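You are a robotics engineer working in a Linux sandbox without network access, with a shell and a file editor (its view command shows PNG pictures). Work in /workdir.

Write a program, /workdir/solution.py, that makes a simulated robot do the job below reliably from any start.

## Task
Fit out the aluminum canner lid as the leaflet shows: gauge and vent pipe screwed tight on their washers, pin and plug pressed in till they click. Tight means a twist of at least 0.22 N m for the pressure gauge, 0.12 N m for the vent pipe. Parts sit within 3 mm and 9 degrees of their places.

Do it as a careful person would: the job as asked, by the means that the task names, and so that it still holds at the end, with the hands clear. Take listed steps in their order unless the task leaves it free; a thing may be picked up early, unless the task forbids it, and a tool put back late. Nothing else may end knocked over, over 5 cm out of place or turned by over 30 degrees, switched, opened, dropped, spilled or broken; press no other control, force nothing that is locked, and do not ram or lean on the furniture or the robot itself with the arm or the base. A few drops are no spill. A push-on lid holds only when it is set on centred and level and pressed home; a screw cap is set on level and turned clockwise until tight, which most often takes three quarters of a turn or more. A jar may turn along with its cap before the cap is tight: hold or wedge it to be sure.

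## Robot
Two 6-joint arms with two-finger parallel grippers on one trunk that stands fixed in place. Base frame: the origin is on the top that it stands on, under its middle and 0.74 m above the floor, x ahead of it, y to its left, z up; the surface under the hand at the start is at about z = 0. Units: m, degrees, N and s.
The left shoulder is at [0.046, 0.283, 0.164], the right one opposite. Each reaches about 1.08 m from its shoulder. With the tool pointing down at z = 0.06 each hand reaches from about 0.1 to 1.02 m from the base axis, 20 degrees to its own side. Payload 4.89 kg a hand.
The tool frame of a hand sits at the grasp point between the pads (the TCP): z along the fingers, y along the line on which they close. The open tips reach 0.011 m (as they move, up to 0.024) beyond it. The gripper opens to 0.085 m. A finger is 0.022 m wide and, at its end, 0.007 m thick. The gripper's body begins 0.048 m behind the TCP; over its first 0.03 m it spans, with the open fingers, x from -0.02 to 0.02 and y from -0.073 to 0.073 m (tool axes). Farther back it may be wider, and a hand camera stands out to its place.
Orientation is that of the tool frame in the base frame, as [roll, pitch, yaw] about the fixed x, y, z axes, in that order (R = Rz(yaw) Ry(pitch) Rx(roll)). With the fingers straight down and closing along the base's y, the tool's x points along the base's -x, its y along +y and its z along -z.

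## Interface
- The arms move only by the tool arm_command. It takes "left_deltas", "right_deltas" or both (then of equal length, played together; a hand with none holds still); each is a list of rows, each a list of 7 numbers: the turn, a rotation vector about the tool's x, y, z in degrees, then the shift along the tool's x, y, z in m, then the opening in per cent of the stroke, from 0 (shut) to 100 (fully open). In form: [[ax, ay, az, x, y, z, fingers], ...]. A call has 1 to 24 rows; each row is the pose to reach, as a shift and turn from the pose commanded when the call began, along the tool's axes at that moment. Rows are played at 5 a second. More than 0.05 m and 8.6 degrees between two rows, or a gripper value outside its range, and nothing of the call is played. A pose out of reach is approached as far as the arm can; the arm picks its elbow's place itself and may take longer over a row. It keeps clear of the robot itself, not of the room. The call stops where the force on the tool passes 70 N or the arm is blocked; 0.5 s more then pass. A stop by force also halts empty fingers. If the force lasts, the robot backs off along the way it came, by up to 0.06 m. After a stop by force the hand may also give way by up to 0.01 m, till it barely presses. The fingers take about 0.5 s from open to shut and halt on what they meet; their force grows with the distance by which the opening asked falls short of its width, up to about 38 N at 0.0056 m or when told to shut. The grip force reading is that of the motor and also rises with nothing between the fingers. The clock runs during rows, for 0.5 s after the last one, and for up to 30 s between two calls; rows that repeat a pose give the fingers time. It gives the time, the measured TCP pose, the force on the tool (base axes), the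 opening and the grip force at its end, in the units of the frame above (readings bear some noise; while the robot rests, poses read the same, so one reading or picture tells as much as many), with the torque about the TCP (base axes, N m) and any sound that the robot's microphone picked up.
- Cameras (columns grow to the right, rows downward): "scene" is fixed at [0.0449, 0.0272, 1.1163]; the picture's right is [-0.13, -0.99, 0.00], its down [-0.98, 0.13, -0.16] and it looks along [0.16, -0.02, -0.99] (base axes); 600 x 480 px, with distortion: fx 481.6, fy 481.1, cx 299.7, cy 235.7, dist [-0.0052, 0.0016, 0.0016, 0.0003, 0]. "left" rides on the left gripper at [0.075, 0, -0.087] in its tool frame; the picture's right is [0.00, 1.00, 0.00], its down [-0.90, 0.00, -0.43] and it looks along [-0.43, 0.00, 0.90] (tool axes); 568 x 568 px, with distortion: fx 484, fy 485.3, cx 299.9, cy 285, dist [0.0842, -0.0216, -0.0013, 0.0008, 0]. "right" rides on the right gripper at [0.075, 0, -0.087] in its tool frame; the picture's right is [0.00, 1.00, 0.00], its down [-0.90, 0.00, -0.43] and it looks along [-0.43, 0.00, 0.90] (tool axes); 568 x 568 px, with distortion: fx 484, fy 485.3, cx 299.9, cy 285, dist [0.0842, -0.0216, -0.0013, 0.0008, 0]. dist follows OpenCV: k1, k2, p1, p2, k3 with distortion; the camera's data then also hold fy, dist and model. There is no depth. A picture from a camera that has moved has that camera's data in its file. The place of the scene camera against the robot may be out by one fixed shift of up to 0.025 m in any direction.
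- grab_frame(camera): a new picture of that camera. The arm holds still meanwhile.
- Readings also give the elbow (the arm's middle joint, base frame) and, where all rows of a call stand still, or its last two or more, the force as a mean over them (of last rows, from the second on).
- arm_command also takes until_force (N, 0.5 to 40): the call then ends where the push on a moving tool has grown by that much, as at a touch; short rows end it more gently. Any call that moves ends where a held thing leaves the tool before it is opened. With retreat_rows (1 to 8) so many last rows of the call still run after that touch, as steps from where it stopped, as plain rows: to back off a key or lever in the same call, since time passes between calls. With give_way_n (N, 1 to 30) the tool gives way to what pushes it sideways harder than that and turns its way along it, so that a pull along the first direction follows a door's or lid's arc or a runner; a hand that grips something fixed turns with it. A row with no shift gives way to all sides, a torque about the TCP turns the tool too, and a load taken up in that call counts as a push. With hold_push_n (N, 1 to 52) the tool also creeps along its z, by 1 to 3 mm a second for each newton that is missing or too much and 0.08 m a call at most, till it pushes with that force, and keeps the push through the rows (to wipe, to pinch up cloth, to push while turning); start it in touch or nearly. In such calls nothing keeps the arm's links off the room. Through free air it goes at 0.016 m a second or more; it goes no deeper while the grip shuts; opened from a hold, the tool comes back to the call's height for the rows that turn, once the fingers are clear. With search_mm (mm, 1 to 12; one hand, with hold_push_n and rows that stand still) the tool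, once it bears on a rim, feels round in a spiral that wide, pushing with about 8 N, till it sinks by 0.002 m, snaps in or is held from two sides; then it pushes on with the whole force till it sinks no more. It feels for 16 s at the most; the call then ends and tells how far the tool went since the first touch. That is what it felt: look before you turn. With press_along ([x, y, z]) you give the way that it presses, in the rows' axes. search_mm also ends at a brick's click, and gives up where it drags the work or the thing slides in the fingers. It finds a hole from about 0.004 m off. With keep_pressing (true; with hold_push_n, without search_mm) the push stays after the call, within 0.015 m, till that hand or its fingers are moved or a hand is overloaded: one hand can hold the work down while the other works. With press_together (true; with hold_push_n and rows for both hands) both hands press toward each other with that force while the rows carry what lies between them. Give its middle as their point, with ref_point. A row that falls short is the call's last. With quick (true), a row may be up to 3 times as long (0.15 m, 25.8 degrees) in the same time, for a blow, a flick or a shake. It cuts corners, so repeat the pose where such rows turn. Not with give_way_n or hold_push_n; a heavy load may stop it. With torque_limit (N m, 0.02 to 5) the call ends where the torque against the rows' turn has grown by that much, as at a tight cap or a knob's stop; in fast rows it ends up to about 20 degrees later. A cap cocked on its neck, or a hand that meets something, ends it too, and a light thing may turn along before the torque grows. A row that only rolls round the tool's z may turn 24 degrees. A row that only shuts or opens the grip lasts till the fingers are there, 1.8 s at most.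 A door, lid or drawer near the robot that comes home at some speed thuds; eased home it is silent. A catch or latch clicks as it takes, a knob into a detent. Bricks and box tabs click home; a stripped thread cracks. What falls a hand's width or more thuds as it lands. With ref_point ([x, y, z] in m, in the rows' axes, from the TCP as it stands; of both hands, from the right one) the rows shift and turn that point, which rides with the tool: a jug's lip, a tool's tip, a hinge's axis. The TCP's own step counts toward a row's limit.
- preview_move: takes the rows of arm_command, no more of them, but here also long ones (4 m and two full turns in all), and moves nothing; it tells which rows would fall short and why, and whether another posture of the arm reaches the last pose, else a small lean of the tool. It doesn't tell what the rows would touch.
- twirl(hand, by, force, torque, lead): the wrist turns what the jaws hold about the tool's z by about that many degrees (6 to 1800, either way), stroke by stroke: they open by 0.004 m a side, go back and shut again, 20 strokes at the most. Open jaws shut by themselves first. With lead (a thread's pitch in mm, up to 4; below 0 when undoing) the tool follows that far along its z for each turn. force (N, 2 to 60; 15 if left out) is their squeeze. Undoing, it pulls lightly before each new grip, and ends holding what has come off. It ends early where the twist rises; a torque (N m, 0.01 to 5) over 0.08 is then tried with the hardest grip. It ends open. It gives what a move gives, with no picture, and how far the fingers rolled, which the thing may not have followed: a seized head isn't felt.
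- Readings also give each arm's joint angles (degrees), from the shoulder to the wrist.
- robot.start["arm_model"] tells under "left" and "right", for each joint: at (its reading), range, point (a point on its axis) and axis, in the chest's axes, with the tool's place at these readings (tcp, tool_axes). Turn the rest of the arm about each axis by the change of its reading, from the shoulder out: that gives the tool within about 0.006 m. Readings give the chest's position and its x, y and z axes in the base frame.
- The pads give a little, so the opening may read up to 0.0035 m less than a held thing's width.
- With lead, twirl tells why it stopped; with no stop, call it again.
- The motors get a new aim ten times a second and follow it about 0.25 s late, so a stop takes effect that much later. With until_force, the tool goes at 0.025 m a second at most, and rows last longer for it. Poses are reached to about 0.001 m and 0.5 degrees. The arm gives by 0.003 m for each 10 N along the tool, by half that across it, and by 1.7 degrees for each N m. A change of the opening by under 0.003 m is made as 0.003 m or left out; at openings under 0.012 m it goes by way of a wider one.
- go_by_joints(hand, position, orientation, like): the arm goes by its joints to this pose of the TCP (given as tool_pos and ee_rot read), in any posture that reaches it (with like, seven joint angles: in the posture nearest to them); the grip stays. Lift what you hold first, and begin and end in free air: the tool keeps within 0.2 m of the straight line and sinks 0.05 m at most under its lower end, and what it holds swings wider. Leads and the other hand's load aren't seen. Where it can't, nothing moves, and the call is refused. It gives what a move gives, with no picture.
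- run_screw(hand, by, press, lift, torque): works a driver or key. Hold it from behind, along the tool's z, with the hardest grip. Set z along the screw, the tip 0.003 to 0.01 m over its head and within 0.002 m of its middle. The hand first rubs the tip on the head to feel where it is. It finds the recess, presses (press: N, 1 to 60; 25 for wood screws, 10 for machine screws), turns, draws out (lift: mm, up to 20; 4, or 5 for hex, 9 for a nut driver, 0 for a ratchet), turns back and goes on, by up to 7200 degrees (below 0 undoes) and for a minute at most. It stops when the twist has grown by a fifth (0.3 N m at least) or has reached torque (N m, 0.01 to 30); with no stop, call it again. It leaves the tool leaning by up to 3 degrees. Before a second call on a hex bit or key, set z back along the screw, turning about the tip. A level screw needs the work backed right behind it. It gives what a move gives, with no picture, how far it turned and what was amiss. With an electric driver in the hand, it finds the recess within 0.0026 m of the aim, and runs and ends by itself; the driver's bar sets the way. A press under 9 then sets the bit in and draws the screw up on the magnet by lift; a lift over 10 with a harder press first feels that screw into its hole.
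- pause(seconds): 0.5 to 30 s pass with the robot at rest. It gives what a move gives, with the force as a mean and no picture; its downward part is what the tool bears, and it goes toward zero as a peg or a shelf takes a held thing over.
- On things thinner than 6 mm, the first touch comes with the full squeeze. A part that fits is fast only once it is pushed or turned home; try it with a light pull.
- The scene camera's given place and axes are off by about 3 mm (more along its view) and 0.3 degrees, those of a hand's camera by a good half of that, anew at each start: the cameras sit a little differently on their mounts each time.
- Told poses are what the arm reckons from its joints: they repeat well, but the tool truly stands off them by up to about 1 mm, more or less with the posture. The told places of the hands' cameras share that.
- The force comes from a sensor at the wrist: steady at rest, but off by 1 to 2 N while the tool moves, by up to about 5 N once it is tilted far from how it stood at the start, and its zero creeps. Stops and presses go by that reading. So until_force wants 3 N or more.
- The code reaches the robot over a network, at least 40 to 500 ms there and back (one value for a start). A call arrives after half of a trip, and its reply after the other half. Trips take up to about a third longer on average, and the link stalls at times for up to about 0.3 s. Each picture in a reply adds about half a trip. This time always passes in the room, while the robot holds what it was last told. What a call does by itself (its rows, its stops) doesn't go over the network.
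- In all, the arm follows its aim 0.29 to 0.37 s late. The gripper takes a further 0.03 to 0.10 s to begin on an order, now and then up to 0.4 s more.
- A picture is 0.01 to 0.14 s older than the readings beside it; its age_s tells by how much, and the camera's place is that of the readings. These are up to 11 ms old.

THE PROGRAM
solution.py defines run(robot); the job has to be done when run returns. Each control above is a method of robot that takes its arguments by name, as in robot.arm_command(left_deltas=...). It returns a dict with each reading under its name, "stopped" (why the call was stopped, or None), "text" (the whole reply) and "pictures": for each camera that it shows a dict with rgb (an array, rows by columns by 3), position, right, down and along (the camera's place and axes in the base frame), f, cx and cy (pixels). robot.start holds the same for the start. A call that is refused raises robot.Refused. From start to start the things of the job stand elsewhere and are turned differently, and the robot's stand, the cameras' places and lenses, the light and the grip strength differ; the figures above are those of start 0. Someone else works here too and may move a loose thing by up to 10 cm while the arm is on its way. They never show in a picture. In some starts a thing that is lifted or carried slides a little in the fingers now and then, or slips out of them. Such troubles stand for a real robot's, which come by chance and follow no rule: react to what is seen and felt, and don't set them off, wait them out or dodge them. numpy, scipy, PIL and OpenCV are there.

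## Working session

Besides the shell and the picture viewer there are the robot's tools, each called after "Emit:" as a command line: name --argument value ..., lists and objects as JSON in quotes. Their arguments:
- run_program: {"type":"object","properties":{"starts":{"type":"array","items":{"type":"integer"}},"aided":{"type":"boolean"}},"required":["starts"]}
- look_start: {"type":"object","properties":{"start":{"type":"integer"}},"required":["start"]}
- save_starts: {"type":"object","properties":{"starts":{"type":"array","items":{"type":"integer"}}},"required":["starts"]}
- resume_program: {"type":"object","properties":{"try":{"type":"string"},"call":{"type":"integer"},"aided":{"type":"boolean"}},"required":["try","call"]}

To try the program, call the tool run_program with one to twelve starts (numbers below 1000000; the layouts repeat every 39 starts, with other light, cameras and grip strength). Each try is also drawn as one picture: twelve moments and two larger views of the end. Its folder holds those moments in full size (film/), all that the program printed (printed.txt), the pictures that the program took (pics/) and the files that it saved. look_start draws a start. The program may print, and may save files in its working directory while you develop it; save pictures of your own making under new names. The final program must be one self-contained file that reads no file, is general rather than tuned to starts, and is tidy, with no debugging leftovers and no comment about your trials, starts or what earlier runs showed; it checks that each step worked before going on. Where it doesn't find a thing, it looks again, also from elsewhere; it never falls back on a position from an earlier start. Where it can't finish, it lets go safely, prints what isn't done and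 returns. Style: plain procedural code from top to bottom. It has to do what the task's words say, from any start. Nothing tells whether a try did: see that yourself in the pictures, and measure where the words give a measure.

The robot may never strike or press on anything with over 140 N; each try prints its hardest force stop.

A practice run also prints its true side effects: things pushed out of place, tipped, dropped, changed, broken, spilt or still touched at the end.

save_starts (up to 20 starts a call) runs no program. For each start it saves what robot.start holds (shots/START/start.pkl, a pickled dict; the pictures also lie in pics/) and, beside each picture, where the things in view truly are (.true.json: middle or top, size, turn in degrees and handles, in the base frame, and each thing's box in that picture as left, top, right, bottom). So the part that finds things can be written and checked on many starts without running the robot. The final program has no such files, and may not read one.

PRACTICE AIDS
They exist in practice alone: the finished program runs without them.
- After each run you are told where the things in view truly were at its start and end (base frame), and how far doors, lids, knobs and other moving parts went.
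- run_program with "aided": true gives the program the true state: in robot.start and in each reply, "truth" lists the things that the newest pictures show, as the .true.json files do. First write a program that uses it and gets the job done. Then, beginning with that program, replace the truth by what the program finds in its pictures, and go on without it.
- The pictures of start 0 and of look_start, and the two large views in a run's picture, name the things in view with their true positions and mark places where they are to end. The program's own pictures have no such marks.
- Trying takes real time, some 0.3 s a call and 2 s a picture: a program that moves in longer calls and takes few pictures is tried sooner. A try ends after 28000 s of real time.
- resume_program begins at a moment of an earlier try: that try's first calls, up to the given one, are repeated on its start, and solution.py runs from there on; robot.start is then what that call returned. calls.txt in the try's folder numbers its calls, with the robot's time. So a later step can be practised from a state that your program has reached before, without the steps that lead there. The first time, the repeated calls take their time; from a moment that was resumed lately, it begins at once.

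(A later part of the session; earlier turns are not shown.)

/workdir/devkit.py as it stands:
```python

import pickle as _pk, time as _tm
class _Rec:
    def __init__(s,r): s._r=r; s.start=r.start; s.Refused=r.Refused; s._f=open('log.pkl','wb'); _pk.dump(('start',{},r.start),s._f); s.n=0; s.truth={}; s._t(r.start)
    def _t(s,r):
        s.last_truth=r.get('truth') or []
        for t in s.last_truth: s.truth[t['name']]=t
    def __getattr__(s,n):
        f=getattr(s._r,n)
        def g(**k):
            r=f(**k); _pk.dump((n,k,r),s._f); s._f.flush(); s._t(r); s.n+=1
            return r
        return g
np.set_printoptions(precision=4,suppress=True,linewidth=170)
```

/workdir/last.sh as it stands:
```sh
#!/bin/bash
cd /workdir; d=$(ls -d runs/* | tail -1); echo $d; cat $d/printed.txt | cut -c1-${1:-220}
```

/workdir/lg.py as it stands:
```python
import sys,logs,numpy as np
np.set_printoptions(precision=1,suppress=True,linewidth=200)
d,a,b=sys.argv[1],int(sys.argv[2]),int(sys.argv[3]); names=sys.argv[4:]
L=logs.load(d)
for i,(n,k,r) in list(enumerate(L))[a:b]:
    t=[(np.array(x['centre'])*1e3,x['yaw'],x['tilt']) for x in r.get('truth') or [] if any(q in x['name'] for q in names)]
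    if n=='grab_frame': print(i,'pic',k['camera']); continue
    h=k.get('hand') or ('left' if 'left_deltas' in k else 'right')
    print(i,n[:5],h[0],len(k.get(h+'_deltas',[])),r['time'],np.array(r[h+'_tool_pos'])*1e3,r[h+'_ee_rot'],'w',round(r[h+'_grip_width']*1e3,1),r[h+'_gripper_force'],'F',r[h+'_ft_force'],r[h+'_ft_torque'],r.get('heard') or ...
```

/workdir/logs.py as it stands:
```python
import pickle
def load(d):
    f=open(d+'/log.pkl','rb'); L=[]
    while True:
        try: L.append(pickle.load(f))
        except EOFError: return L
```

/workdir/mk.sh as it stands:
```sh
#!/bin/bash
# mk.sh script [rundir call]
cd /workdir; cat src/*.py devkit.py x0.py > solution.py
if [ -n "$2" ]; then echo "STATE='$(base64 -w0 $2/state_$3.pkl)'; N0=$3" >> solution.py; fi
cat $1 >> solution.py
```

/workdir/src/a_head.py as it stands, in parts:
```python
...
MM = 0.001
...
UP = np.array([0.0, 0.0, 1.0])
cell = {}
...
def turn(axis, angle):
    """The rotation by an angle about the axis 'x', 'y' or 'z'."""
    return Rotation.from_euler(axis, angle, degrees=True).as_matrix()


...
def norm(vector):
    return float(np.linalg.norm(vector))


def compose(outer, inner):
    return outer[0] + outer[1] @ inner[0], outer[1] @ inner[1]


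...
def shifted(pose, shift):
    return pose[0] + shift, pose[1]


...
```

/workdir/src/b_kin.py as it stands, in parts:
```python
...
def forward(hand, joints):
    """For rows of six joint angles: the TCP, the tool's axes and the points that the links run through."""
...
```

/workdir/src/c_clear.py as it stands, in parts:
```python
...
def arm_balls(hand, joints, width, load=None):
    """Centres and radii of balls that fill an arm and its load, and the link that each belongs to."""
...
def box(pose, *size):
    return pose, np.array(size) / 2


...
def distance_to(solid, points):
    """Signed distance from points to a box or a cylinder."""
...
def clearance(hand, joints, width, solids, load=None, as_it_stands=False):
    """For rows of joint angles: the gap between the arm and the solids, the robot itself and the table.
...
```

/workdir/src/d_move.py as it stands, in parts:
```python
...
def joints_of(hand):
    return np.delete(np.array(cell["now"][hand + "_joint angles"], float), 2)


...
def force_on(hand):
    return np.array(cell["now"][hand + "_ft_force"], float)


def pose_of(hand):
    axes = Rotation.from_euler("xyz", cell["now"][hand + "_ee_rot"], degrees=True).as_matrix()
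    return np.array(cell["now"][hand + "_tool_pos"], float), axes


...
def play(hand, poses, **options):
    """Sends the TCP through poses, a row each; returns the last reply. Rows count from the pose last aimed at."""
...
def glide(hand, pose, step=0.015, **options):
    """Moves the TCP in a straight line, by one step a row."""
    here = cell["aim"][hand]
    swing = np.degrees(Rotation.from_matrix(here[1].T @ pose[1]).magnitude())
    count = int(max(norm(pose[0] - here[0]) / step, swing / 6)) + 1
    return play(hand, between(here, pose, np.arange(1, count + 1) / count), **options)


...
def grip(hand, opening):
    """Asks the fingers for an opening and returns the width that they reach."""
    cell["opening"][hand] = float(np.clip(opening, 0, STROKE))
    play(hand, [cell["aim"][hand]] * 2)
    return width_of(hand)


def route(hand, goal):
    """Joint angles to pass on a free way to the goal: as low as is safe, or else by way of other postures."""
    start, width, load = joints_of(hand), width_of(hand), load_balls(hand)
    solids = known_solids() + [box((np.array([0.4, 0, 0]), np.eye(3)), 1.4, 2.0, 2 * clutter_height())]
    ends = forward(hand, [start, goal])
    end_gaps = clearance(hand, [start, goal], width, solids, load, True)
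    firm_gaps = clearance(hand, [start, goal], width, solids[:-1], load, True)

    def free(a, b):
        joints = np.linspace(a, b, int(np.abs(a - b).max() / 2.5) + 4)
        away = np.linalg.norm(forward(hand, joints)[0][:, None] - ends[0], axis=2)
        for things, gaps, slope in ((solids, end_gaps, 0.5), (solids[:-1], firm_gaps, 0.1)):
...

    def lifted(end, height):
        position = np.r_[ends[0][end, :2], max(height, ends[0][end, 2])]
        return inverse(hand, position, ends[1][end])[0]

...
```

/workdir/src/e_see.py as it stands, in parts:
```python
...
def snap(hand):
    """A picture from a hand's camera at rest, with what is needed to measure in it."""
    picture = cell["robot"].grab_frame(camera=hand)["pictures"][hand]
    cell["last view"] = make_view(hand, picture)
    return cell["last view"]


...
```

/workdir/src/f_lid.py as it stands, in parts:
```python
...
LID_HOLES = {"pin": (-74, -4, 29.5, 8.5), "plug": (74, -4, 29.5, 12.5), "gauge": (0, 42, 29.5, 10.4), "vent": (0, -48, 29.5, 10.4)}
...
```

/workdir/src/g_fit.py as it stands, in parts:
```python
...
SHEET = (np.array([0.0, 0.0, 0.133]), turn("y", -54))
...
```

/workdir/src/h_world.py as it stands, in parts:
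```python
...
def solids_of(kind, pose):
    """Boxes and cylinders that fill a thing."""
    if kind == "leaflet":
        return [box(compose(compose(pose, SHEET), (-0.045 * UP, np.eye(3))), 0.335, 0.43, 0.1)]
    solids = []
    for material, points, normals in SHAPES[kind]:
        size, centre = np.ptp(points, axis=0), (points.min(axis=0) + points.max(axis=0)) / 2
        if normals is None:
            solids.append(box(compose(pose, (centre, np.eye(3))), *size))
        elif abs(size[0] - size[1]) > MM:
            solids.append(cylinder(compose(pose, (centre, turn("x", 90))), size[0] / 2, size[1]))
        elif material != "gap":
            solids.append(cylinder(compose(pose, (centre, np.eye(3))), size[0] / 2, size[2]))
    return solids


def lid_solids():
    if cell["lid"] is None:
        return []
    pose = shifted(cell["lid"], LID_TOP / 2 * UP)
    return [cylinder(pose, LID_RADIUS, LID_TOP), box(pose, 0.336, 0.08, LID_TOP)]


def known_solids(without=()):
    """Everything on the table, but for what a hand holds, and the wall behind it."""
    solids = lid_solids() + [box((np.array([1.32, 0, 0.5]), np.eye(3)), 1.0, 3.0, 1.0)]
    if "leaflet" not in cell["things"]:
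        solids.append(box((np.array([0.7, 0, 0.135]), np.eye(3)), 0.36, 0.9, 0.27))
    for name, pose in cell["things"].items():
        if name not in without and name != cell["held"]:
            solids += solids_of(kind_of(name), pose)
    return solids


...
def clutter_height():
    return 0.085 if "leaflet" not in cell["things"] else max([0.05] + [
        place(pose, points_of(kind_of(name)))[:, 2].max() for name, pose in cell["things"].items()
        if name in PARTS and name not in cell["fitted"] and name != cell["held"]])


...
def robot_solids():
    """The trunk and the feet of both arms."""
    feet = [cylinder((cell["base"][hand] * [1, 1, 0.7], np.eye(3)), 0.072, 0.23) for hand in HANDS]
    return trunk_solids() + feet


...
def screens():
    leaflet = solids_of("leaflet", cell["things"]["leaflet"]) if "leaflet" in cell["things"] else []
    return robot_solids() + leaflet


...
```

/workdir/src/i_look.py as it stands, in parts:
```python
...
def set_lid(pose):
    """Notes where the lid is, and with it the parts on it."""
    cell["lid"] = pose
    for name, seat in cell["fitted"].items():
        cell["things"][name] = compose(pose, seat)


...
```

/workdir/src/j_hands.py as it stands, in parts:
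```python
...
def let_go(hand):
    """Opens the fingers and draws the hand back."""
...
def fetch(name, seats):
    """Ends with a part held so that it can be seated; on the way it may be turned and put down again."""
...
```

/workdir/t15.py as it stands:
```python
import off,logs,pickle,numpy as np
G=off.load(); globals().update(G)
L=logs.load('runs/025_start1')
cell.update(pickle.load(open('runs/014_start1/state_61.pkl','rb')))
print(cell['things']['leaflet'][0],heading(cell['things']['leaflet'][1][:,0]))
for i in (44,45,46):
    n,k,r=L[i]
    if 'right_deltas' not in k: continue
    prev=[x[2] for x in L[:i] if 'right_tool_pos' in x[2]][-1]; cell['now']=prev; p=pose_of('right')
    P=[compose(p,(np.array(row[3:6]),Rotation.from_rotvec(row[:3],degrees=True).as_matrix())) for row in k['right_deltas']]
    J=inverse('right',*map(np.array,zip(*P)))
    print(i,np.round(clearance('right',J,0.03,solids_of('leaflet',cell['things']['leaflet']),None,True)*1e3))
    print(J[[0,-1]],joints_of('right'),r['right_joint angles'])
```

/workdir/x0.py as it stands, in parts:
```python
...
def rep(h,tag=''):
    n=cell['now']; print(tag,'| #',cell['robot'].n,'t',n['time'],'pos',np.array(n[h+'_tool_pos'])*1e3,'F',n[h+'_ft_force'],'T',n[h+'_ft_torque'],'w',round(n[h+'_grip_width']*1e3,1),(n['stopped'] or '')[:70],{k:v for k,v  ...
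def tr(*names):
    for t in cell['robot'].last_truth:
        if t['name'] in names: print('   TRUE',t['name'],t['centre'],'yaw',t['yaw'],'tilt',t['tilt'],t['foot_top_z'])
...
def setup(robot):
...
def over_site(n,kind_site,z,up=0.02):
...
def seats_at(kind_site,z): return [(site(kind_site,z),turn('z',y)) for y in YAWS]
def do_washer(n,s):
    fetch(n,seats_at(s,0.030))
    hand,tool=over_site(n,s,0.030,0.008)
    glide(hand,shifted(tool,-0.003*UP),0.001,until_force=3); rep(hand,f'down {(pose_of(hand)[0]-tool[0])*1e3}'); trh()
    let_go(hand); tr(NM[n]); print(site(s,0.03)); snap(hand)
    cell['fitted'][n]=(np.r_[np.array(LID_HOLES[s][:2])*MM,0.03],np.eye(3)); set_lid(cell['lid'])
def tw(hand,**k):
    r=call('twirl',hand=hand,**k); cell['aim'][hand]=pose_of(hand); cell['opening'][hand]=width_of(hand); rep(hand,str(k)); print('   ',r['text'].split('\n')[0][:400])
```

```bash
cd /workdir; cat >> t15.py <<'E'
    if i==45:
        for p,j in list(zip(P,J))[12:21]:
            c,r_,l=arm_balls('right',j[None],0.03)
            d=distance_to(solids_of('leaflet',cell['things']['leaflet'])[0],c[0])-r_
            k_=d.argmin(); print(p[0],round(d.min()*1e3),l[k_],c[0,k_],r_[k_])
E
python t15.py | tail -13; ls runs/025_start1/film; python lg.py runs/025_start1 45 46 leaflet; python -c "
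import logs
print(logs.load('runs/025_start1')[45][2]['text'][:900])"
```

```text
 [ 29.44  26.2   87.99 113.97  89.92 -11.54]] [-58.3  13.6  94.  107.5  90.3 -34.7] [29.5, 26.2, 0.0, 88.1, 114.2, 90.2, -11.6]
[ 0.69 -0.39  0.18] 92 8 [ 0.68 -0.34  0.24] 0.021
[ 0.69 -0.35  0.17] 64 8 [ 0.68 -0.32  0.21] 0.014
[ 0.68 -0.31  0.17] 29 8 [ 0.69 -0.29  0.15] 0.0035
[ 0.68 -0.27  0.17] 18 8 [ 0.68 -0.25  0.15] 0.0035
[ 0.67 -0.23  0.16] 11 8 [ 0.69 -0.25  0.14] 0.0035
[ 0.66 -0.2   0.16] 14 8 [ 0.68 -0.21  0.14] 0.0035
[ 0.65 -0.16  0.16] 19 8 [ 0.66 -0.17  0.14] 0.0035
[ 0.63 -0.12  0.15] 25 8 [ 0.65 -0.13  0.13] 0.0035
[ 0.62 -0.09  0.15] 34 8 [ 0.63 -0.1   0.13] 0.0035
46 [ 86. 103. 108. 108. 108. 108. 108. 108. 108. 108.]
[[ 33.02  26.68  87.84 114.45  90.21 -10.63]
 [ 55.45  30.95  87.3  118.1   90.15  -4.73]] [ 29.5  26.2  88.1 114.2  90.2 -11.6] [55.4, 30.9, 0.0, 87.2, 117.9, 90.0, -4.7]
00_150s.png
01_170s.png
02_189s.png
03_200s.png
04_223s.png
05_257s.png
06_285s.png
07_320s.png
08_371s.png
09_401s.png
10_456s.png
11_502s.png
45 arm_c r 24 263.0 [555.   13.7 142.2] [-179.8, -0.1, -138.9] w 29.5 0.0 F [-0.7, 0.6, 0.3] [-0.08, -0.12, 0.01]   [650. 170. 133.] -95 0
time: 263.0
left_tool_pos: [-0.3246, 0.7458, 0.2774]
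left_ee_rot: [-179.8, 0.1, -85.1]
left_ft_force: [-0.3, 0.2, -0.2]
left_ft_torque: [-0.05, -0.05, 0.0]
left_grip_width: 0.0852
left_gripper_force: 0.1
left_joint angles: [-155.2, 0.1, 0.0, 100.1, 100.0, 89.8, -60.3]
left_elbow: [0.062, 0.4273, 0.5889]
right_tool_pos: [0.555, 0.0137, 0.1422]
right_ee_rot: [-179.8, -0.1, -138.9]
right_ft_force: [-0.7, 0.6, 0.3]
right_ft_torque: [-0.08, -0.12, 0.01]
right_grip_width: 0.0295
right_gripper_force: 0.0
right_joint angles: [29.5, 26.2, 0.0, 88.1, 114.2, 90.2, -11.6]
right_elbow: [0.2202, -0.3219, 0.5461]
right joints allow a turn about the tool's z of: [180.0, -160.0]
chest position: [-0.0, -0.0001, 0.1639]
chest axes: [[1.0, 0.0, 0.0], [0.0, 1.0, 0.0], [0.0, 0.0, 1.0]]
```

```bash
cd /workdir; python - <<'E'
s=open('src/d_move.py').read()
a=s.index('    solids = known_solids() + [box((np.array([0.4'); b=s.index('    def lifted')
s=s[:a]+'''    solids, ends = known_solids(), forward(hand, [start, goal])
    clutter = box((np.array([0.4, 0, 0]), np.eye(3)), 1.4, 2.0, 2 * clutter_height())
    berth = [(pose, half + 0.04) for pose, half in leaflet_solids()]
    # Each set of solids is kept at a distance that grows, by its slope, from what the ends of the way allow.
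    rules = [(things, clearance(hand, [start, goal], width, things, load, True), slope)
             for things, slope in ((berth, 0.3), ([clutter], 0.5), (solids, 0.1))]

    def free(a, b):
        joints = np.linspace(a, b, int(np.abs(a - b).max() / 2) + 4)
        away = np.linalg.norm(forward(hand, joints)[0][:, None] - ends[0], axis=2)
        return all(np.all(clearance(hand, joints, width, things, load, True)
                          >= np.minimum(0.012, (gaps - 1.5 * MM + slope * away).min(axis=1))) for things, gaps, slope in rules)

'''+s[b:]
open('src/d_move.py','w').write(s)
s=open('src/h_world.py').read()
s=s.replace('''def known_solids(without=()):
    """Everything on the table, but for what a hand holds, and the wall behind it."""
    solids = lid_solids() + [box((np.array([1.32, 0, 0.5]), np.eye(3)), 1.0, 3.0, 1.0)]
    if "leaflet" not in cell["things"]:
        solids.append(box((np.array([0.7, 0, 0.135]), np.eye(3)), 0.36, 0.9, 0.27))
    for name, pose in cell["things"].items():
        if name not in without and name != cell["held"]:
''','''def leaflet_solids():
    """The leaflet with some room round it; till it has been seen, the whole back of the table."""
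    if "leaflet" not in cell["things"]:
        return [box((np.array([0.7, 0, 0.135]), np.eye(3)), 0.36, 0.9, 0.27)]
    return [box(compose(compose(cell["things"]["leaflet"], SHEET), (-0.04 * UP, np.eye(3))), 0.345, 0.44, 0.11)]


def known_solids(without=()):
    """Everything on the table, but for what a hand holds, and the wall behind it."""
    solids = lid_solids() + leaflet_solids() + [box((np.array([1.32, 0, 0.5]), np.eye(3)), 1.0, 3.0, 1.0)]
    for name, pose in cell["things"].items():
        if name not in (*without, cell["held"], "leaflet"):
''')
s=s.replace('''    if kind == "leaflet":
        return [box(compose(compose(pose, SHEET), (-0.045 * UP, np.eye(3))), 0.335, 0.43, 0.1)]
''','')
s=s.replace('''    leaflet = solids_of("leaflet", cell["things"]["leaflet"]) if "leaflet" in cell["things"] else []
    return robot_solids() + leaflet''','''    return robot_solids() + (leaflet_solids() if "leaflet" in cell["things"] else [])''')
open('src/h_world.py','w').write(s)
import pickle
print(pickle.load(open('runs/014_start1/state_61.pkl','rb'))['range'])
E
cat >> x0.py <<'E'
def rolled(p,a): return compose(p,(np.zeros(3),turn('z',a)))
def tz(h): return cell['now'][h+'_ft_torque'][2]
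def yawof(n):
    t=[t for t in cell['robot'].last_truth if t['name']==n]
    return (t[0]['yaw'],t[0]['foot_top_z'][0]) if t else None
E
cat > x1.py <<'E'
def run(robot):
    robot=setup(robot)
    do_washer('red washer','gauge')
    fetch('gauge',None)
    hand,tool=over_site('gauge','gauge',0.033,0.016)
    glide(hand,shifted(tool,-0.003*UP),0.001,until_force=4); rep(hand,f'down {(pose_of(hand)[0]-tool[0])*1e3}'); tr('pressure gauge','aluminum lid')
    cell['held']=None
    for i in range(12):
        grip(hand,0.072)
        j=joints_of(hand)[5]; p=cell['aim'][hand]
        if j>0:
            play(hand,[rolled(p,-a) for a in np.linspace(0,180,9)[1:]]+[rolled(p,-180)]); p=cell['aim'][hand]
        p=shifted(p,-0.0005*UP); cell['opening'][hand]=0.0; play(hand,[p]*2); j=joints_of(hand)[5]; t0=tz(hand)
        r=play(hand,[rolled(p,a) for a in np.linspace(0,180,25)[1:]],torque_limit=0.1)
        rep(hand,f'stroke {i} j {j} -> {joints_of(hand)[5]} t0 {t0}'); print('    ',yawof('pressure gauge'),yawof('aluminum lid'))
        if r['stopped']: break
    for lim in (0.15,0.2,0.25,0.3,0.35,0.4,0.5,0.6,0.7,0.8,1.0,1.2):
        grip(hand,0.035); grip(hand,0.0); p=cell['aim'][hand]; j=joints_of(hand)[5]; t0=tz(hand)
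        r=play(hand,[rolled(p,a) for a in np.linspace(0,24,17)[1:]],torque_limit=lim)
        print(lim,'rolled',round(joints_of(hand)[5]-j,1),'t0',t0,'t',tz(hand),force_on(hand),r.get('heard'),(r['stopped'] or '')[:60],yawof('pressure gauge'),yawof('aluminum lid'))
        if r.get('heard') or not r['stopped']: break
E
./mk.sh x1.py runs/014_start1 61
```

```text
{'left': array([[-170.,  170.],
       [ -95.,  112.],
       [   2.,  164.],
       [ -66.,  273.],
       [-170.,  170.],
       [-175.,  175.]]), 'right': array([[-170.,  170.],
       [ -95.,  112.],
       [   2.,  164.],
       [ -66.,  273.],
       [-170.,  170.],
       [-175.,  175.]])}
```

Emit:
resume_program --try "runs/014_start1" --call 61 --aided true

```text
start 1: the program ran to its end; ended at 555 s after 160 calls; force stops 0; side effects: psi gauge is still touched; picture: runs/026_start1/film.png
truly, at the start (base frame, m): aluminum lid middle [0.347, -0.029, 0.016], turned 171.0 degrees; red washer middle [0.347, -0.312, 0.028], turned -61.0 degrees; blue washer middle [0.301, -0.337, 0.028], turned -61.0 degrees; weight regulator middle [0.212, -0.232, 0.024], turned 7.0 degrees; weight ring middle [0.176, 0.26, 0.005], turned -41.0 degrees; weight ring middle [0.538, 0.336, 0.005], turned -38.0 degrees; pressure gauge middle [0.284, 0.3, 0.012], turned -19.0 degrees; vent pipe middle [0.51, 0.206, 0.009], turned -30.0 degrees; lock pin middle [0.463, 0.196, 0.009], turned -65.0 degrees; safety plug middle [0.328, -0.471, 0.01], turned -159.0 degrees; leaflet middle [0.68, -0.051, 0.133], turned -85.0 degrees; fitting block middle [0.34, 0.2, 0.009], turned -90.0 degrees
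truly, at the end (base frame, m): aluminum lid middle [0.355, -0.032, 0.016], turned 156.0 degrees; red washer middle [0.338, -0.07, 0.031], turned -129.0 degrees; blue washer middle [0.301, -0.337, 0.028], turned -61.0 degrees; weight regulator middle [0.212, -0.232, 0.024], turned 7.0 degrees; weight ring middle [0.176, 0.26, 0.005], turned -41.0 degrees; weight ring middle [0.538, 0.336, 0.005], turned -38.0 degrees; pressure gauge middle [0.337, -0.07, 0.063], turned -10.0 degrees; safety plug middle [0.328, -0.471, 0.01], turned -159.0 degrees; washer block middle [0.301, -0.337, 0.013], turned -61.0 degrees; fitting block middle [0.339, 0.198, 0.009], turned -89.0 degrees; leaflet middle [0.68, -0.051, 0.133], turned -85.0 degrees
e 1 j -175.3 -> 3.9 t0 0.0 | # 108 t 442.3 pos [338.5 -71.  105.8] F [-5.4, -2.8, 1.8] T [0.08, 0.0, 0.01] w 23.3  {}
     (30.0, 0.024) (171.0, 0.0)
stroke 2 j -175.4 -> 4.2 t0 -0.03 | # 112 t 457.9 pos [338.1 -70.4 105.1] F [-7.6, 1.5, 2.9] T [-0.12, -0.01, 0.02] w 23.3  {}
     (-150.0, 0.023) (171.0, 0.0)
stroke 3 j -175.2 -> 4.3 t0 0.05 | # 116 t 469.8 pos [338.9 -71.1 104.6] F [-5.8, -2.6, 3.1] T [-0.16, -0.09, -0.04] w 22.8  {}
     (30.0, 0.023) (171.0, 0.0)
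stroke 4 j -175.4 -> 3.9 t0 -0.02 | # 120 t 485.1 pos [338.5 -70.1 103.6] F [-8.9, 1.4, 1.7] T [0.13, -0.39, 0.03] w 22.8  {}
     (-150.0, 0.022) (171.0, 0.0)
stroke 5 j -175.4 -> -0.6 t0 0.02 | # 124 t 497.2 pos [339.3 -70.7 103.5] F [-1.9, -0.4, 2.7] T [0.01, 0.03, -0.21] w 22.8 stopped in row 24 (right hand): the torque grew by the amount asked; t {}
     (35.0, 0.022) (171.0, 0.0)
0.15 rolled 5.7 t0 -0.03 t -0.21 [-1.6  1.5  0.8] None stopped in row 5 (right hand): the torque grew by the amount (30.0, 0.022) (171.0, 0.0)
0.2 rolled 0.6 t0 0.0 t -0.36 [-0.5  1.4  0.9] None stopped in row 3 (right hand): the torque grew by the amount (29.0, 0.022) (171.0, 0.0)
0.25 rolled 0.9 t0 0.0 t -0.31 [-1.   1.3  0.8] None stopped in row 3 (right hand): the torque grew by the amount (29.0, 0.022) (171.0, 0.0)
0.3 rolled 0.9 t0 -0.02 t -0.38 [-1.5  0.8  0.8] None stopped in row 3 (right hand): the torque grew by the amount (29.0, 0.022) (171.0, 0.0)
0.35 rolled 1.2 t0 -0.02 t -0.32 [-0.8  1.   1.1] None stopped in row 3 (right hand): the torque grew by the amount (28.0, 0.022) (171.0, 0.0)
0.4 rolled 2.3 t0 0.01 t -0.34 [-1.5  1.1  2.1] None stopped in row 3 (right hand): the torque grew by the amount (26.0, 0.022) (171.0, 0.0)
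0.5 rolled 1.7 t0 -0.23 t -0.38 [-1.8  1.3  1.9] None stopped in row 3 (right hand): the torque grew by the amount (25.0, 0.022) (171.0, 0.0)
0.6 rolled 3.3 t0 -0.06 t -0.3 [-1.7  1.1  1.2] None stopped in row 4 (right hand): the torque grew by the amount (23.0, 0.022) (171.0, 0.0)
0.7 rolled 5.7 t0 -0.21 t -0.05 [-0.5  1.1  0.4] None stopped in row 6 (right hand): the torque grew by the amount (18.0, 0.022) (171.0, 0.0)
0.8 rolled 1.8 t0 0.08 t -0.44 [-1.3  0.7  0.7] None stopped in row 4 (right hand): the torque grew by the amount (16.0, 0.022) (171.0, 0.0)
1.0 rolled 6.4 t0 0.12 t -0.23 [-1.5  1.   1. ] None stopped in row 7 (right hand): the torque grew by the amount (10.0, 0.022) (170.0, 0.0)
1.2 rolled 22.3 t0 -0.06 t 0.78 [-4.8  2.8  1. ] None  (-10.0, 0.022) (156.0, 0.0)
```

```bash
cd /workdir; ./last.sh 200 | head -32
```

```text
runs/026_start1
  inspect red washer 0.81 0.85 [ 0.347 -0.312  0.028] [ 0.173 -0.137 -1.195] 0 0.0
  pick red washer left 0.85 [-0.026  0.029  0.   ] lean 0 open 0.038 worth 1.85
  felt [ 0.039 -0.155 -1.542] | # 10 t 177.6 pos [ 346.8 -311.8   48.3] F [-0.1, 0.1, 0.6] T [-0.01, 0.0, -0.01] w 38.4 stopped in row 9 (left hand): the force on the tool changed by as much {}
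  gripped | # 11 t 179.0 pos [ 346.6 -311.7   49.5] F [-0.1, 0.6, 2.6] T [-0.03, 0.01, -0.01] w 24.7  {}
ease 0.7049280988424504
  hold red washer 0.79 [-2.018 -0.     3.199] [-0.    -0.533  0.   ] 24.7
   true-in-hand minus belief (base) [ 0.383 -0.772  0.842] tilt 0 yaw -115.0
holes [(array([0.206, 0.232, 0.   ]), np.float64(10.5))]
down [0.261 0.016 1.658] | # 16 t 189.6 pos [340.5 -70.5  55.5] F [0.2, 0.1, 0.5] T [-0.05, 0.03, 0.0] w 24.7 stopped in row 9 (left hand): the force on the tool changed by as much {}
   true-in-hand minus belief (base) [ 0.583 -0.473  0.842] tilt 0 yaw -116.0
   TRUE red washer [0.341, -0.071, 0.032] yaw -116.0 tilt 0 [0.03, 0.033]
[ 0.34  -0.071  0.03 ]
  inspect gauge 0.88 0.89 [0.282 0.299 0.012] [ 0.096 -0.222 -1.384] 90 0.9
  pick gauge right 0.9 [-0.061 -0.556  0.   ] lean 40 open 0.066 worth 0.32
  gripped | # 32 t 235.5 pos [275.8 281.   23.8] F [0.0, -0.2, 3.0] T [-0.14, 0.04, 0.01] w 54.7  {}
  peek [ 0.  0. 30.]
  hold gauge 0.63 [ 3.178 -0.     4.408] [-0.     2.105 -0.   ] 54.5
   true-in-hand minus belief (base) [ 1.391 -1.369 -2.854] tilt 5 yaw 135.0
  hole [array([-1.139, -0.724,  0.   ])]
  set | # 39 t 251.8 pos [379.9 191.   80.6] F [-0.2, -0.2, 2.1] T [-0.1, 0.08, 0.02] w 54.5 stopped in row 4 (right hand): the force on the tool changed by as muc {}
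   short [ 0.07   0.121 14.397]
  inspect gauge 0.69 0.89 [0.335 0.264 0.012] [-1.212 -1.514  6.593] 90 6.8
  pick gauge left 0.7 [1.108 1.729 0.   ] lean 36 open 0.066 worth 0.24
  gripped | # 73 t 348.6 pos [343.1 278.9  25.3] F [0.6, 0.7, 0.8] T [0.01, 0.03, -0.05] w 54.7  {}
  peek [-10.353 -38.637  80.   ]
  hold gauge 0.6 [ 0.262 -0.     1.2  ] [-0.   -0.38  0.  ] 54.7
   true-in-hand minus belief (base) [-0.594 -0.249 -3.317] tilt 4 yaw 74.0
  hole [array([-0.114, -0.129,  0.   ])]
  set | # 80 t 364.7 pos [337.1 196.3  67.4] F [1.3, -0.5, 3.3] T [-0.05, -0.09, 0.12] w 54.7 stopped in row 9 (left hand): the force on the tool changed by as much {}
   short [-0.193  0.123  3.702]
  inspect gauge 0.81 0.83 [0.33  0.197 0.048] [-0.146  0.394  1.187] 0 2.2
```

```bash
cd /workdir; ./last.sh 200 | sed -n 33,44p; ls runs/026_start1/pics/*.png | tr '\n' ' ' | sed 's/runs.026_start1.pics.//g'; python lg.py runs/026_start1 32 40 gauge | cut -c1-170; python lg.py runs/026_start1 73 80 gauge | cut -c1-170; cat > pic.py <<'E'
import sys,logs,cv2,numpy as np
d=sys.argv[1]; L=logs.load(d); ims=[]
for i in sys.argv[3:]:
    n,k,r=L[int(i)]; im=r['pictures'][k['camera']]['rgb'][...,::-1].copy(); cv2.putText(im,i,(5,20),0,0.7,(0,255,255),2); ims.append(cv2.resize(im,None,fx=float(sys.argv[2]),fy=float(sys.argv[2]),interpolation=cv2.INTER_AREA))
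cv2.imwrite('v/a.png',np.hstack(ims))
E
```

```text
  pick gauge right 0.95 [-0.352  1.31   0.   ] lean 0 open 0.035 worth 2.85
  gripped | # 95 t 407.8 pos [330.2 198.2  84. ] F [-0.2, 0.9, 1.6] T [-0.1, -0.08, 0.01] w 22.8  {}
ease 1.145138846001687
  hold gauge 0.29 [ 0.519  0.    -0.114] [ 0.    -2.913  0.   ] 23.3
   true-in-hand minus belief (base) [-0.5    0.2   -4.976] tilt 0 yaw 30.0
holes [(array([ 0.739, -0.3  ,  0.   ]), np.float64(9.8))]
down [ 0.232 -0.192  8.076] | # 100 t 418.0 pos [340.  -70.8 106.6] F [-1.5, 0.3, 1.3] T [-0.11, -0.21, 0.02] w 23.3 stopped in row 10 (right hand): the force on the tool changed by as mu {}
   TRUE aluminum lid [0.346, -0.03, 0.016] yaw 171.0 tilt 0 [0.0, 0.032]
   TRUE pressure gauge [0.34, -0.071, 0.066] yaw 30.0 tilt 0 [0.025, 0.106]
stroke 0 j -175.5 -> 3.9 t0 0.01 | # 104 t 429.5 pos [338.1 -70.3 106.4] F [-6.3, 3.3, 1.4] T [-0.19, -0.21, 0.01] w 22.8  {}
     (-150.0, 0.024) (171.0, 0.0)
stroke 1 j -175.3 -> 3.9 t0 0.0 | # 108 t 442.3 pos [338.5 -71.  105.8] F [-5.4, -2.8, 1.8] T [0.08, 0.0, 0.01] w 23.3  {}
084_left.png 087_left.png 089_left.png 092_left.png 100_left.png 106_left.png 108_left.png 111_left.png 118_right.png 127_right.png 134_right.png 137_right.png 139_right.png 141_right.png 143_right.png 151_left.png 153_left.png 155_left.png 157_left.png 160_left.png 162_left.png 166_left.png 173_left.png 181_left.png 183_left.png 190_right.png 197_right.png 32 arm_c r 2 235.5 [275.8 281.   23.8] [-179.8, -40.1, 69.7] w 54.7 37.3 F [0.0, -0.2, 3.0] [-0.14, 0.04, 0.01]   [283. 300.  12.] -19 90
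33 arm_c r 7 237.7 [276.  281.   83.9] [-179.9, -40.0, 69.7] w 54.7 37.5 F [0.2, -0.1, 0.7] [-0.13, 0.05, 0.01]   [283. 300.  72.] -19 90
34 arm_c r 24 243.6 [356.8 218.5 177.8] [142.2, 30.8, 174.1] w 54.5 35.4 F [-0.5, -0.4, 0.2] [-0.05, 0.01, -0.01]   [361. 232. 157.] 108 29
35 arm_c r 14 247.2 [380.9 191.6  95.6] [179.6, 49.8, -135.5] w 54.5 35.7 F [-0.3, -0.7, 1.3] [-0.11, 0.13, 0.05]   [391. 199.  74.] 135 5
36 pic right
37 arm_c r 4 249.2 [379.7 191.   96.2] [-179.7, 50.0, -135.0] w 54.5 35.5 F [0.0, -0.7, 0.6] [-0.05, 0.1, 0.05]   [390. 199.  74.] 135 6
38 arm_c r 1 250.4 [379.9 191.2  82. ] [-179.7, 50.0, -134.5] w 54.5 35.4 F [-0.4, -1.0, 1.3] [-0.09, 0.13, 0.06]   [390. 199.  60.] 136 6
39 arm_c r 10 251.8 [379.9 191.   80.6] [-179.7, 50.1, -134.5] w 54.5 35.4 F [-0.2, -0.2, 2.1] [-0.1, 0.08, 0.02]  stopped in row 4 (right hand): the force on the tool ch
73 arm_c l 2 348.6 [343.1 278.9  25.3] [-177.9, 35.5, 65.1] w 54.7 35.0 F [0.6, 0.7, 0.8] [0.01, 0.03, -0.05]   [335. 261.  17.] -26 99
74 arm_c l 7 350.8 [342.6 278.4  85.7] [-177.9, 35.5, 65.1] w 54.7 35.2 F [0.5, 0.6, -1.9] [-0.09, 0.07, -0.05]   [334. 261.  78.] -26 99
75 arm_c l 24 356.9 [330.7 175.1 137.9] [-155.0, -52.2, 141.9] w 54.7 36.0 F [1.1, 0.1, 1.4] [-0.04, -0.11, 0.13]   [322. 173. 119.] 71 18
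76 arm_c l 5 358.7 [327.  157.  143.5] [179.9, -60.1, 165.2] w 54.7 35.3 F [1.4, 0.0, 1.6] [-0.1, -0.1, 0.16]   [318. 159. 124.] 74 4
77 pic left
78 arm_c l 6 361.2 [337.2 196.4  93.5] [179.9, -60.0, 165.1] w 54.7 35.4 F [1.3, -0.6, 1.9] [-0.07, -0.15, 0.09]   [328. 199.  75.] 74 4
79 arm_c l 1 362.2 [337.4 196.   79.8] [179.9, -60.1, 165.1] w 54.7 35.5 F [1.3, -0.7, 1.8] [-0.05, -0.14, 0.07]   [328. 199.  61.] 74 4
```

```bash
cd /workdir; python pic.py runs/026_start1 0.7 36 77 98
```

```text
(no output)
```

View /workdir/v/a.png

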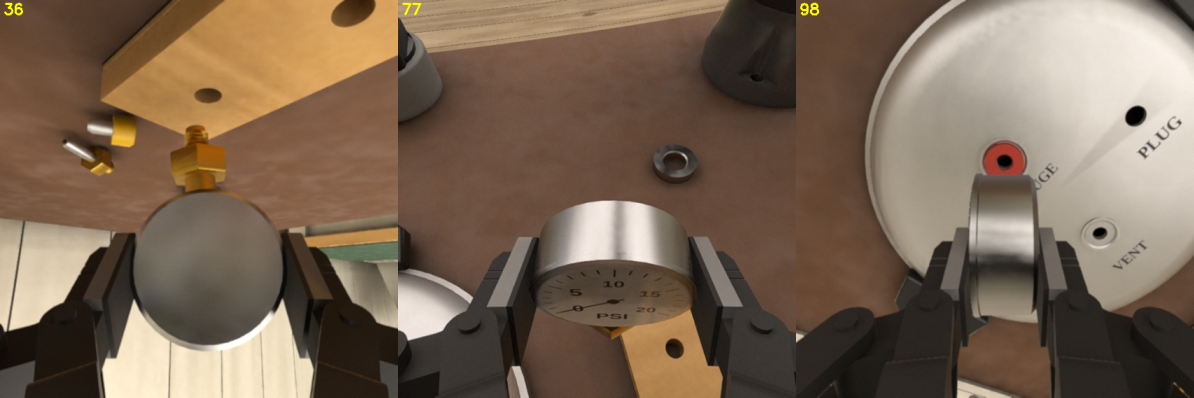

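```bash
cd /workdir; cat > x1.py <<'E'
def run(robot):
    robot=setup(robot)
    do_washer('blue washer','vent')
    fetch('vent',None)
    hand,tool=over_site('vent','vent',0.033,0.016)
    glide(hand,shifted(tool,-0.003*UP),0.001,until_force=4); rep(hand,f'down {(pose_of(hand)[0]-tool[0])*1e3}'); tr('vent pipe','aluminum lid')
    tw(hand,by=1200,lead=1.0,force=20,torque=0.2); tr('vent pipe','aluminum lid')
    let_go(hand)
    cell['fitted']['vent']=(np.r_[np.array(LID_HOLES['vent'][:2])*MM,0.033],np.eye(3)); set_lid(cell['lid'])
    fetch('regulator',seats_at('vent',0.05))
    hand,tool=over_site('regulator','vent',0.05,0.026); tr('vent pipe','weight regulator')
    glide(hand,shifted(tool,-0.01*UP),0.002,until_force=4); rep(hand,f'down {(pose_of(hand)[0]-tool[0])*1e3}'); tr('weight regulator')
    z=pose_of(hand)[0][2]-tool[0][2]+0.05
    let_go(hand); tr('weight regulator','vent pipe'); snap(hand)
    cell['fitted']['regulator']=(np.r_[np.array(LID_HOLES['vent'][:2])*MM,z],np.eye(3)); set_lid(cell['lid'])
    for i,n in enumerate(('ring 1','ring 2')):
        zz=z+0.004+0.01*i
        fetch(n,seats_at('vent',zz))
        hand,tool=over_site(n,'vent',zz,0.05)
        glide(hand,shifted(tool,-0.005*UP),0.002,until_force=4); rep(hand,f'down {(pose_of(hand)[0]-tool[0])*1e3}'); tr('weight regulator','weight ring')
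        let_go(hand); tr('weight regulator','weight ring'); snap(hand)
        cell['fitted'][n]=(np.r_[np.array(LID_HOLES['vent'][:2])*MM,zz],np.eye(3)); set_lid(cell['lid'])
E
./mk.sh x1.py runs/014_start1 61
```

```text
(no output)
```

Emit:
resume_program --try "runs/014_start1" --call 61 --aided true

```text
start 1: the program crashed; ended at 388 s after 71 calls; force stops 0; side effects: none; picture: runs/027_start1/film.png
truly, at the start (base frame, m): aluminum lid middle [0.347, -0.029, 0.016], turned 171.0 degrees; red washer middle [0.347, -0.312, 0.028], turned -61.0 degrees; blue washer middle [0.301, -0.337, 0.028], turned -61.0 degrees; weight regulator middle [0.212, -0.232, 0.024], turned 7.0 degrees; weight ring middle [0.176, 0.26, 0.005], turned -41.0 degrees; weight ring middle [0.538, 0.336, 0.005], turned -38.0 degrees; pressure gauge middle [0.284, 0.3, 0.012], turned -19.0 degrees; vent pipe middle [0.51, 0.206, 0.009], turned -30.0 degrees; lock pin middle [0.463, 0.196, 0.009], turned -65.0 degrees; safety plug middle [0.328, -0.471, 0.01], turned -159.0 degrees; leaflet middle [0.68, -0.051, 0.133], turned -85.0 degrees; fitting block middle [0.34, 0.2, 0.009], turned -90.0 degrees
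truly, at the end (base frame, m): aluminum lid middle [0.347, -0.029, 0.016], turned 172.0 degrees; red washer middle [0.347, -0.312, 0.028], turned -61.0 degrees; weight regulator middle [0.299, -0.236, 0.024], turned 7.0 degrees; weight ring middle [0.538, 0.336, 0.005], turned -38.0 degrees; vent pipe middle [0.354, 0.018, 0.047], turned -46.0 degrees; lock pin middle [0.463, 0.196, 0.009], turned -65.0 degrees; safety plug middle [0.328, -0.471, 0.01], turned -159.0 degrees; washer block middle [0.301, -0.337, 0.013], turned -61.0 degrees
 lean 10 open 0.019 worth 0.67
  gripped | # 28 t 211.6 pos [500.6 190.7  29.5] F [-0.6, 0.0, 0.3] T [-0.04, -0.08, 0.0] w 6.7  {}
  peek [49.497 85.732 30.   ]
  hold vent 0.15 [-0.55  0.    0.76] [0.    3.027 0.   ] 6.7
   true-in-hand minus belief (base) [-0.922 -0.097 -0.749] tilt 0 yaw -81.0
  hole [array([ 0.301, -0.119,  0.   ])]
  set | # 35 t 228.2 pos [348.4 205.9  60.2] F [3.0, 0.1, 2.4] T [0.14, -0.23, 0.0] w 6.7 stopped in row 4 (left hand): the force on the tool changed by as much {}
   short [-0.461  0.602 12.217]
  inspect vent 0.73 0.75 [0.33  0.201 0.032] [-0.068 -0.108 -0.935] 0 0.0
  pick vent right 0.73 [-0.526 -0.604  0.   ] lean 0 open 0.029 worth 2.27
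   regrip 0.0173
  gripped | # 53 t 277.1 pos [329.8 200.7  44.1] F [-0.9, 0.8, 0.5] T [-0.12, -0.14, 0.02] w 17.3  {}
ease 1.1788599050550506
  hold vent 0.44 [-2.595  0.     3.926] [ 0.    -4.131 -0.   ] 17.3
   true-in-hand minus belief (base) [ 0.6    0.7   -0.092] tilt 0 yaw -75.0
holes [(array([-0.39 ,  0.098,  0.   ]), np.float64(11.7))]
down [0.219 0.51  7.092] | # 58 t 287.1 pos [353.8  19.   66.1] F [-0.6, 0.6, -0.5] T [-0.14, -0.09, 0.01] w 17.3 stopped in row 12 (right hand): the force on the tool changed by as mu {}
   TRUE aluminum lid [0.347, -0.029, 0.016] yaw 171.0 tilt 0 [0.0, 0.032]
   TRUE vent pipe [0.354, 0.019, 0.054] yaw -75.0 tilt 0 [0.029, 0.078]
{'by': 1200, 'lead': 1.0, 'force': 20, 'torque': 0.2} | # 59 t 346.8 pos [353.3  18.4  63.6] F [-1.7, 1.3, 0.6] T [-0.18, -0.24, -0.01] w 25.9  {'fingers rolled': 1050.0, 'strokes': 7}
    time: 346.8
   TRUE aluminum lid [0.347, -0.029, 0.016] yaw 172.0 tilt 0 [0.0, 0.032]
   TRUE vent pipe [0.354, 0.018, 0.047] yaw -46.0 tilt 0 [0.022, 0.071]
  inspect regulator 0.76 0.76 [ 0.212 -0.232  0.024] [ 0.033  0.031 -0.202] 0 0.0
  pick regulator left 0.0 [ 2.518 -2.518  0.   ] lean 0 open 0.032 worth 2.35
Traceback (most recent call last):
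  File "solution.py", line 1404, in run
    fetch('regulator',seats_at('vent',0.05))
    ~~~~~^^^^^^^^^^^^^^^^^^^^^^^^^^^^^^^^^^^
  File "solution.py", line 1311, in fetch
    pick(name, grasp)
    ~~~~^^^^^^^^^^^^^
  File "solution.py", line 1212, in pick
    raise Setback(f"the {name} is no longer where it was")
<run_path>.Setback: the regulator is no longer where it was
```

```bash
cd /workdir; ./last.sh 200 | sed -n 12,42p
```

```text
   TRUE blue washer [0.353, 0.018, 0.032] yaw 27.0 tilt 0 [0.03, 0.033]
[0.354 0.018 0.03 ]
  inspect vent 0.8 0.83 [0.51  0.206 0.009] [ 0.044  0.088 -1.142] 90 0.8
  pick vent left 0.79 [-0.287 -0.738  0.   ] lean 10 open 0.019 worth 0.67
  gripped | # 28 t 211.6 pos [500.6 190.7  29.5] F [-0.6, 0.0, 0.3] T [-0.04, -0.08, 0.0] w 6.7  {}
  peek [49.497 85.732 30.   ]
  hold vent 0.15 [-0.55  0.    0.76] [0.    3.027 0.   ] 6.7
   true-in-hand minus belief (base) [-0.922 -0.097 -0.749] tilt 0 yaw -81.0
  hole [array([ 0.301, -0.119,  0.   ])]
  set | # 35 t 228.2 pos [348.4 205.9  60.2] F [3.0, 0.1, 2.4] T [0.14, -0.23, 0.0] w 6.7 stopped in row 4 (left hand): the force on the tool changed by as much {}
   short [-0.461  0.602 12.217]
  inspect vent 0.73 0.75 [0.33  0.201 0.032] [-0.068 -0.108 -0.935] 0 0.0
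  pick vent right 0.73 [-0.526 -0.604  0.   ] lean 0 open 0.029 worth 2.27
   regrip 0.0173
  gripped | # 53 t 277.1 pos [329.8 200.7  44.1] F [-0.9, 0.8, 0.5] T [-0.12, -0.14, 0.02] w 17.3  {}
ease 1.1788599050550506
  hold vent 0.44 [-2.595  0.     3.926] [ 0.    -4.131 -0.   ] 17.3
   true-in-hand minus belief (base) [ 0.6    0.7   -0.092] tilt 0 yaw -75.0
holes [(array([-0.39 ,  0.098,  0.   ]), np.float64(11.7))]
down [0.219 0.51  7.092] | # 58 t 287.1 pos [353.8  19.   66.1] F [-0.6, 0.6, -0.5] T [-0.14, -0.09, 0.01] w 17.3 stopped in row 12 (right hand): the force on the tool changed by as mu {}
   TRUE aluminum lid [0.347, -0.029, 0.016] yaw 171.0 tilt 0 [0.0, 0.032]
   TRUE vent pipe [0.354, 0.019, 0.054] yaw -75.0 tilt 0 [0.029, 0.078]
{'by': 1200, 'lead': 1.0, 'force': 20, 'torque': 0.2} | # 59 t 346.8 pos [353.3  18.4  63.6] F [-1.7, 1.3, 0.6] T [-0.18, -0.24, -0.01] w 25.9  {'fingers rolled': 1050.0, 'strokes': 7}
    time: 346.8
   TRUE aluminum lid [0.347, -0.029, 0.016] yaw 172.0 tilt 0 [0.0, 0.032]
   TRUE vent pipe [0.354, 0.018, 0.047] yaw -46.0 tilt 0 [0.022, 0.071]
  inspect regulator 0.76 0.76 [ 0.212 -0.232  0.024] [ 0.033  0.031 -0.202] 0 0.0
  pick regulator left 0.0 [ 2.518 -2.518  0.   ] lean 0 open 0.032 worth 2.35
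Traceback (most recent call last):
```

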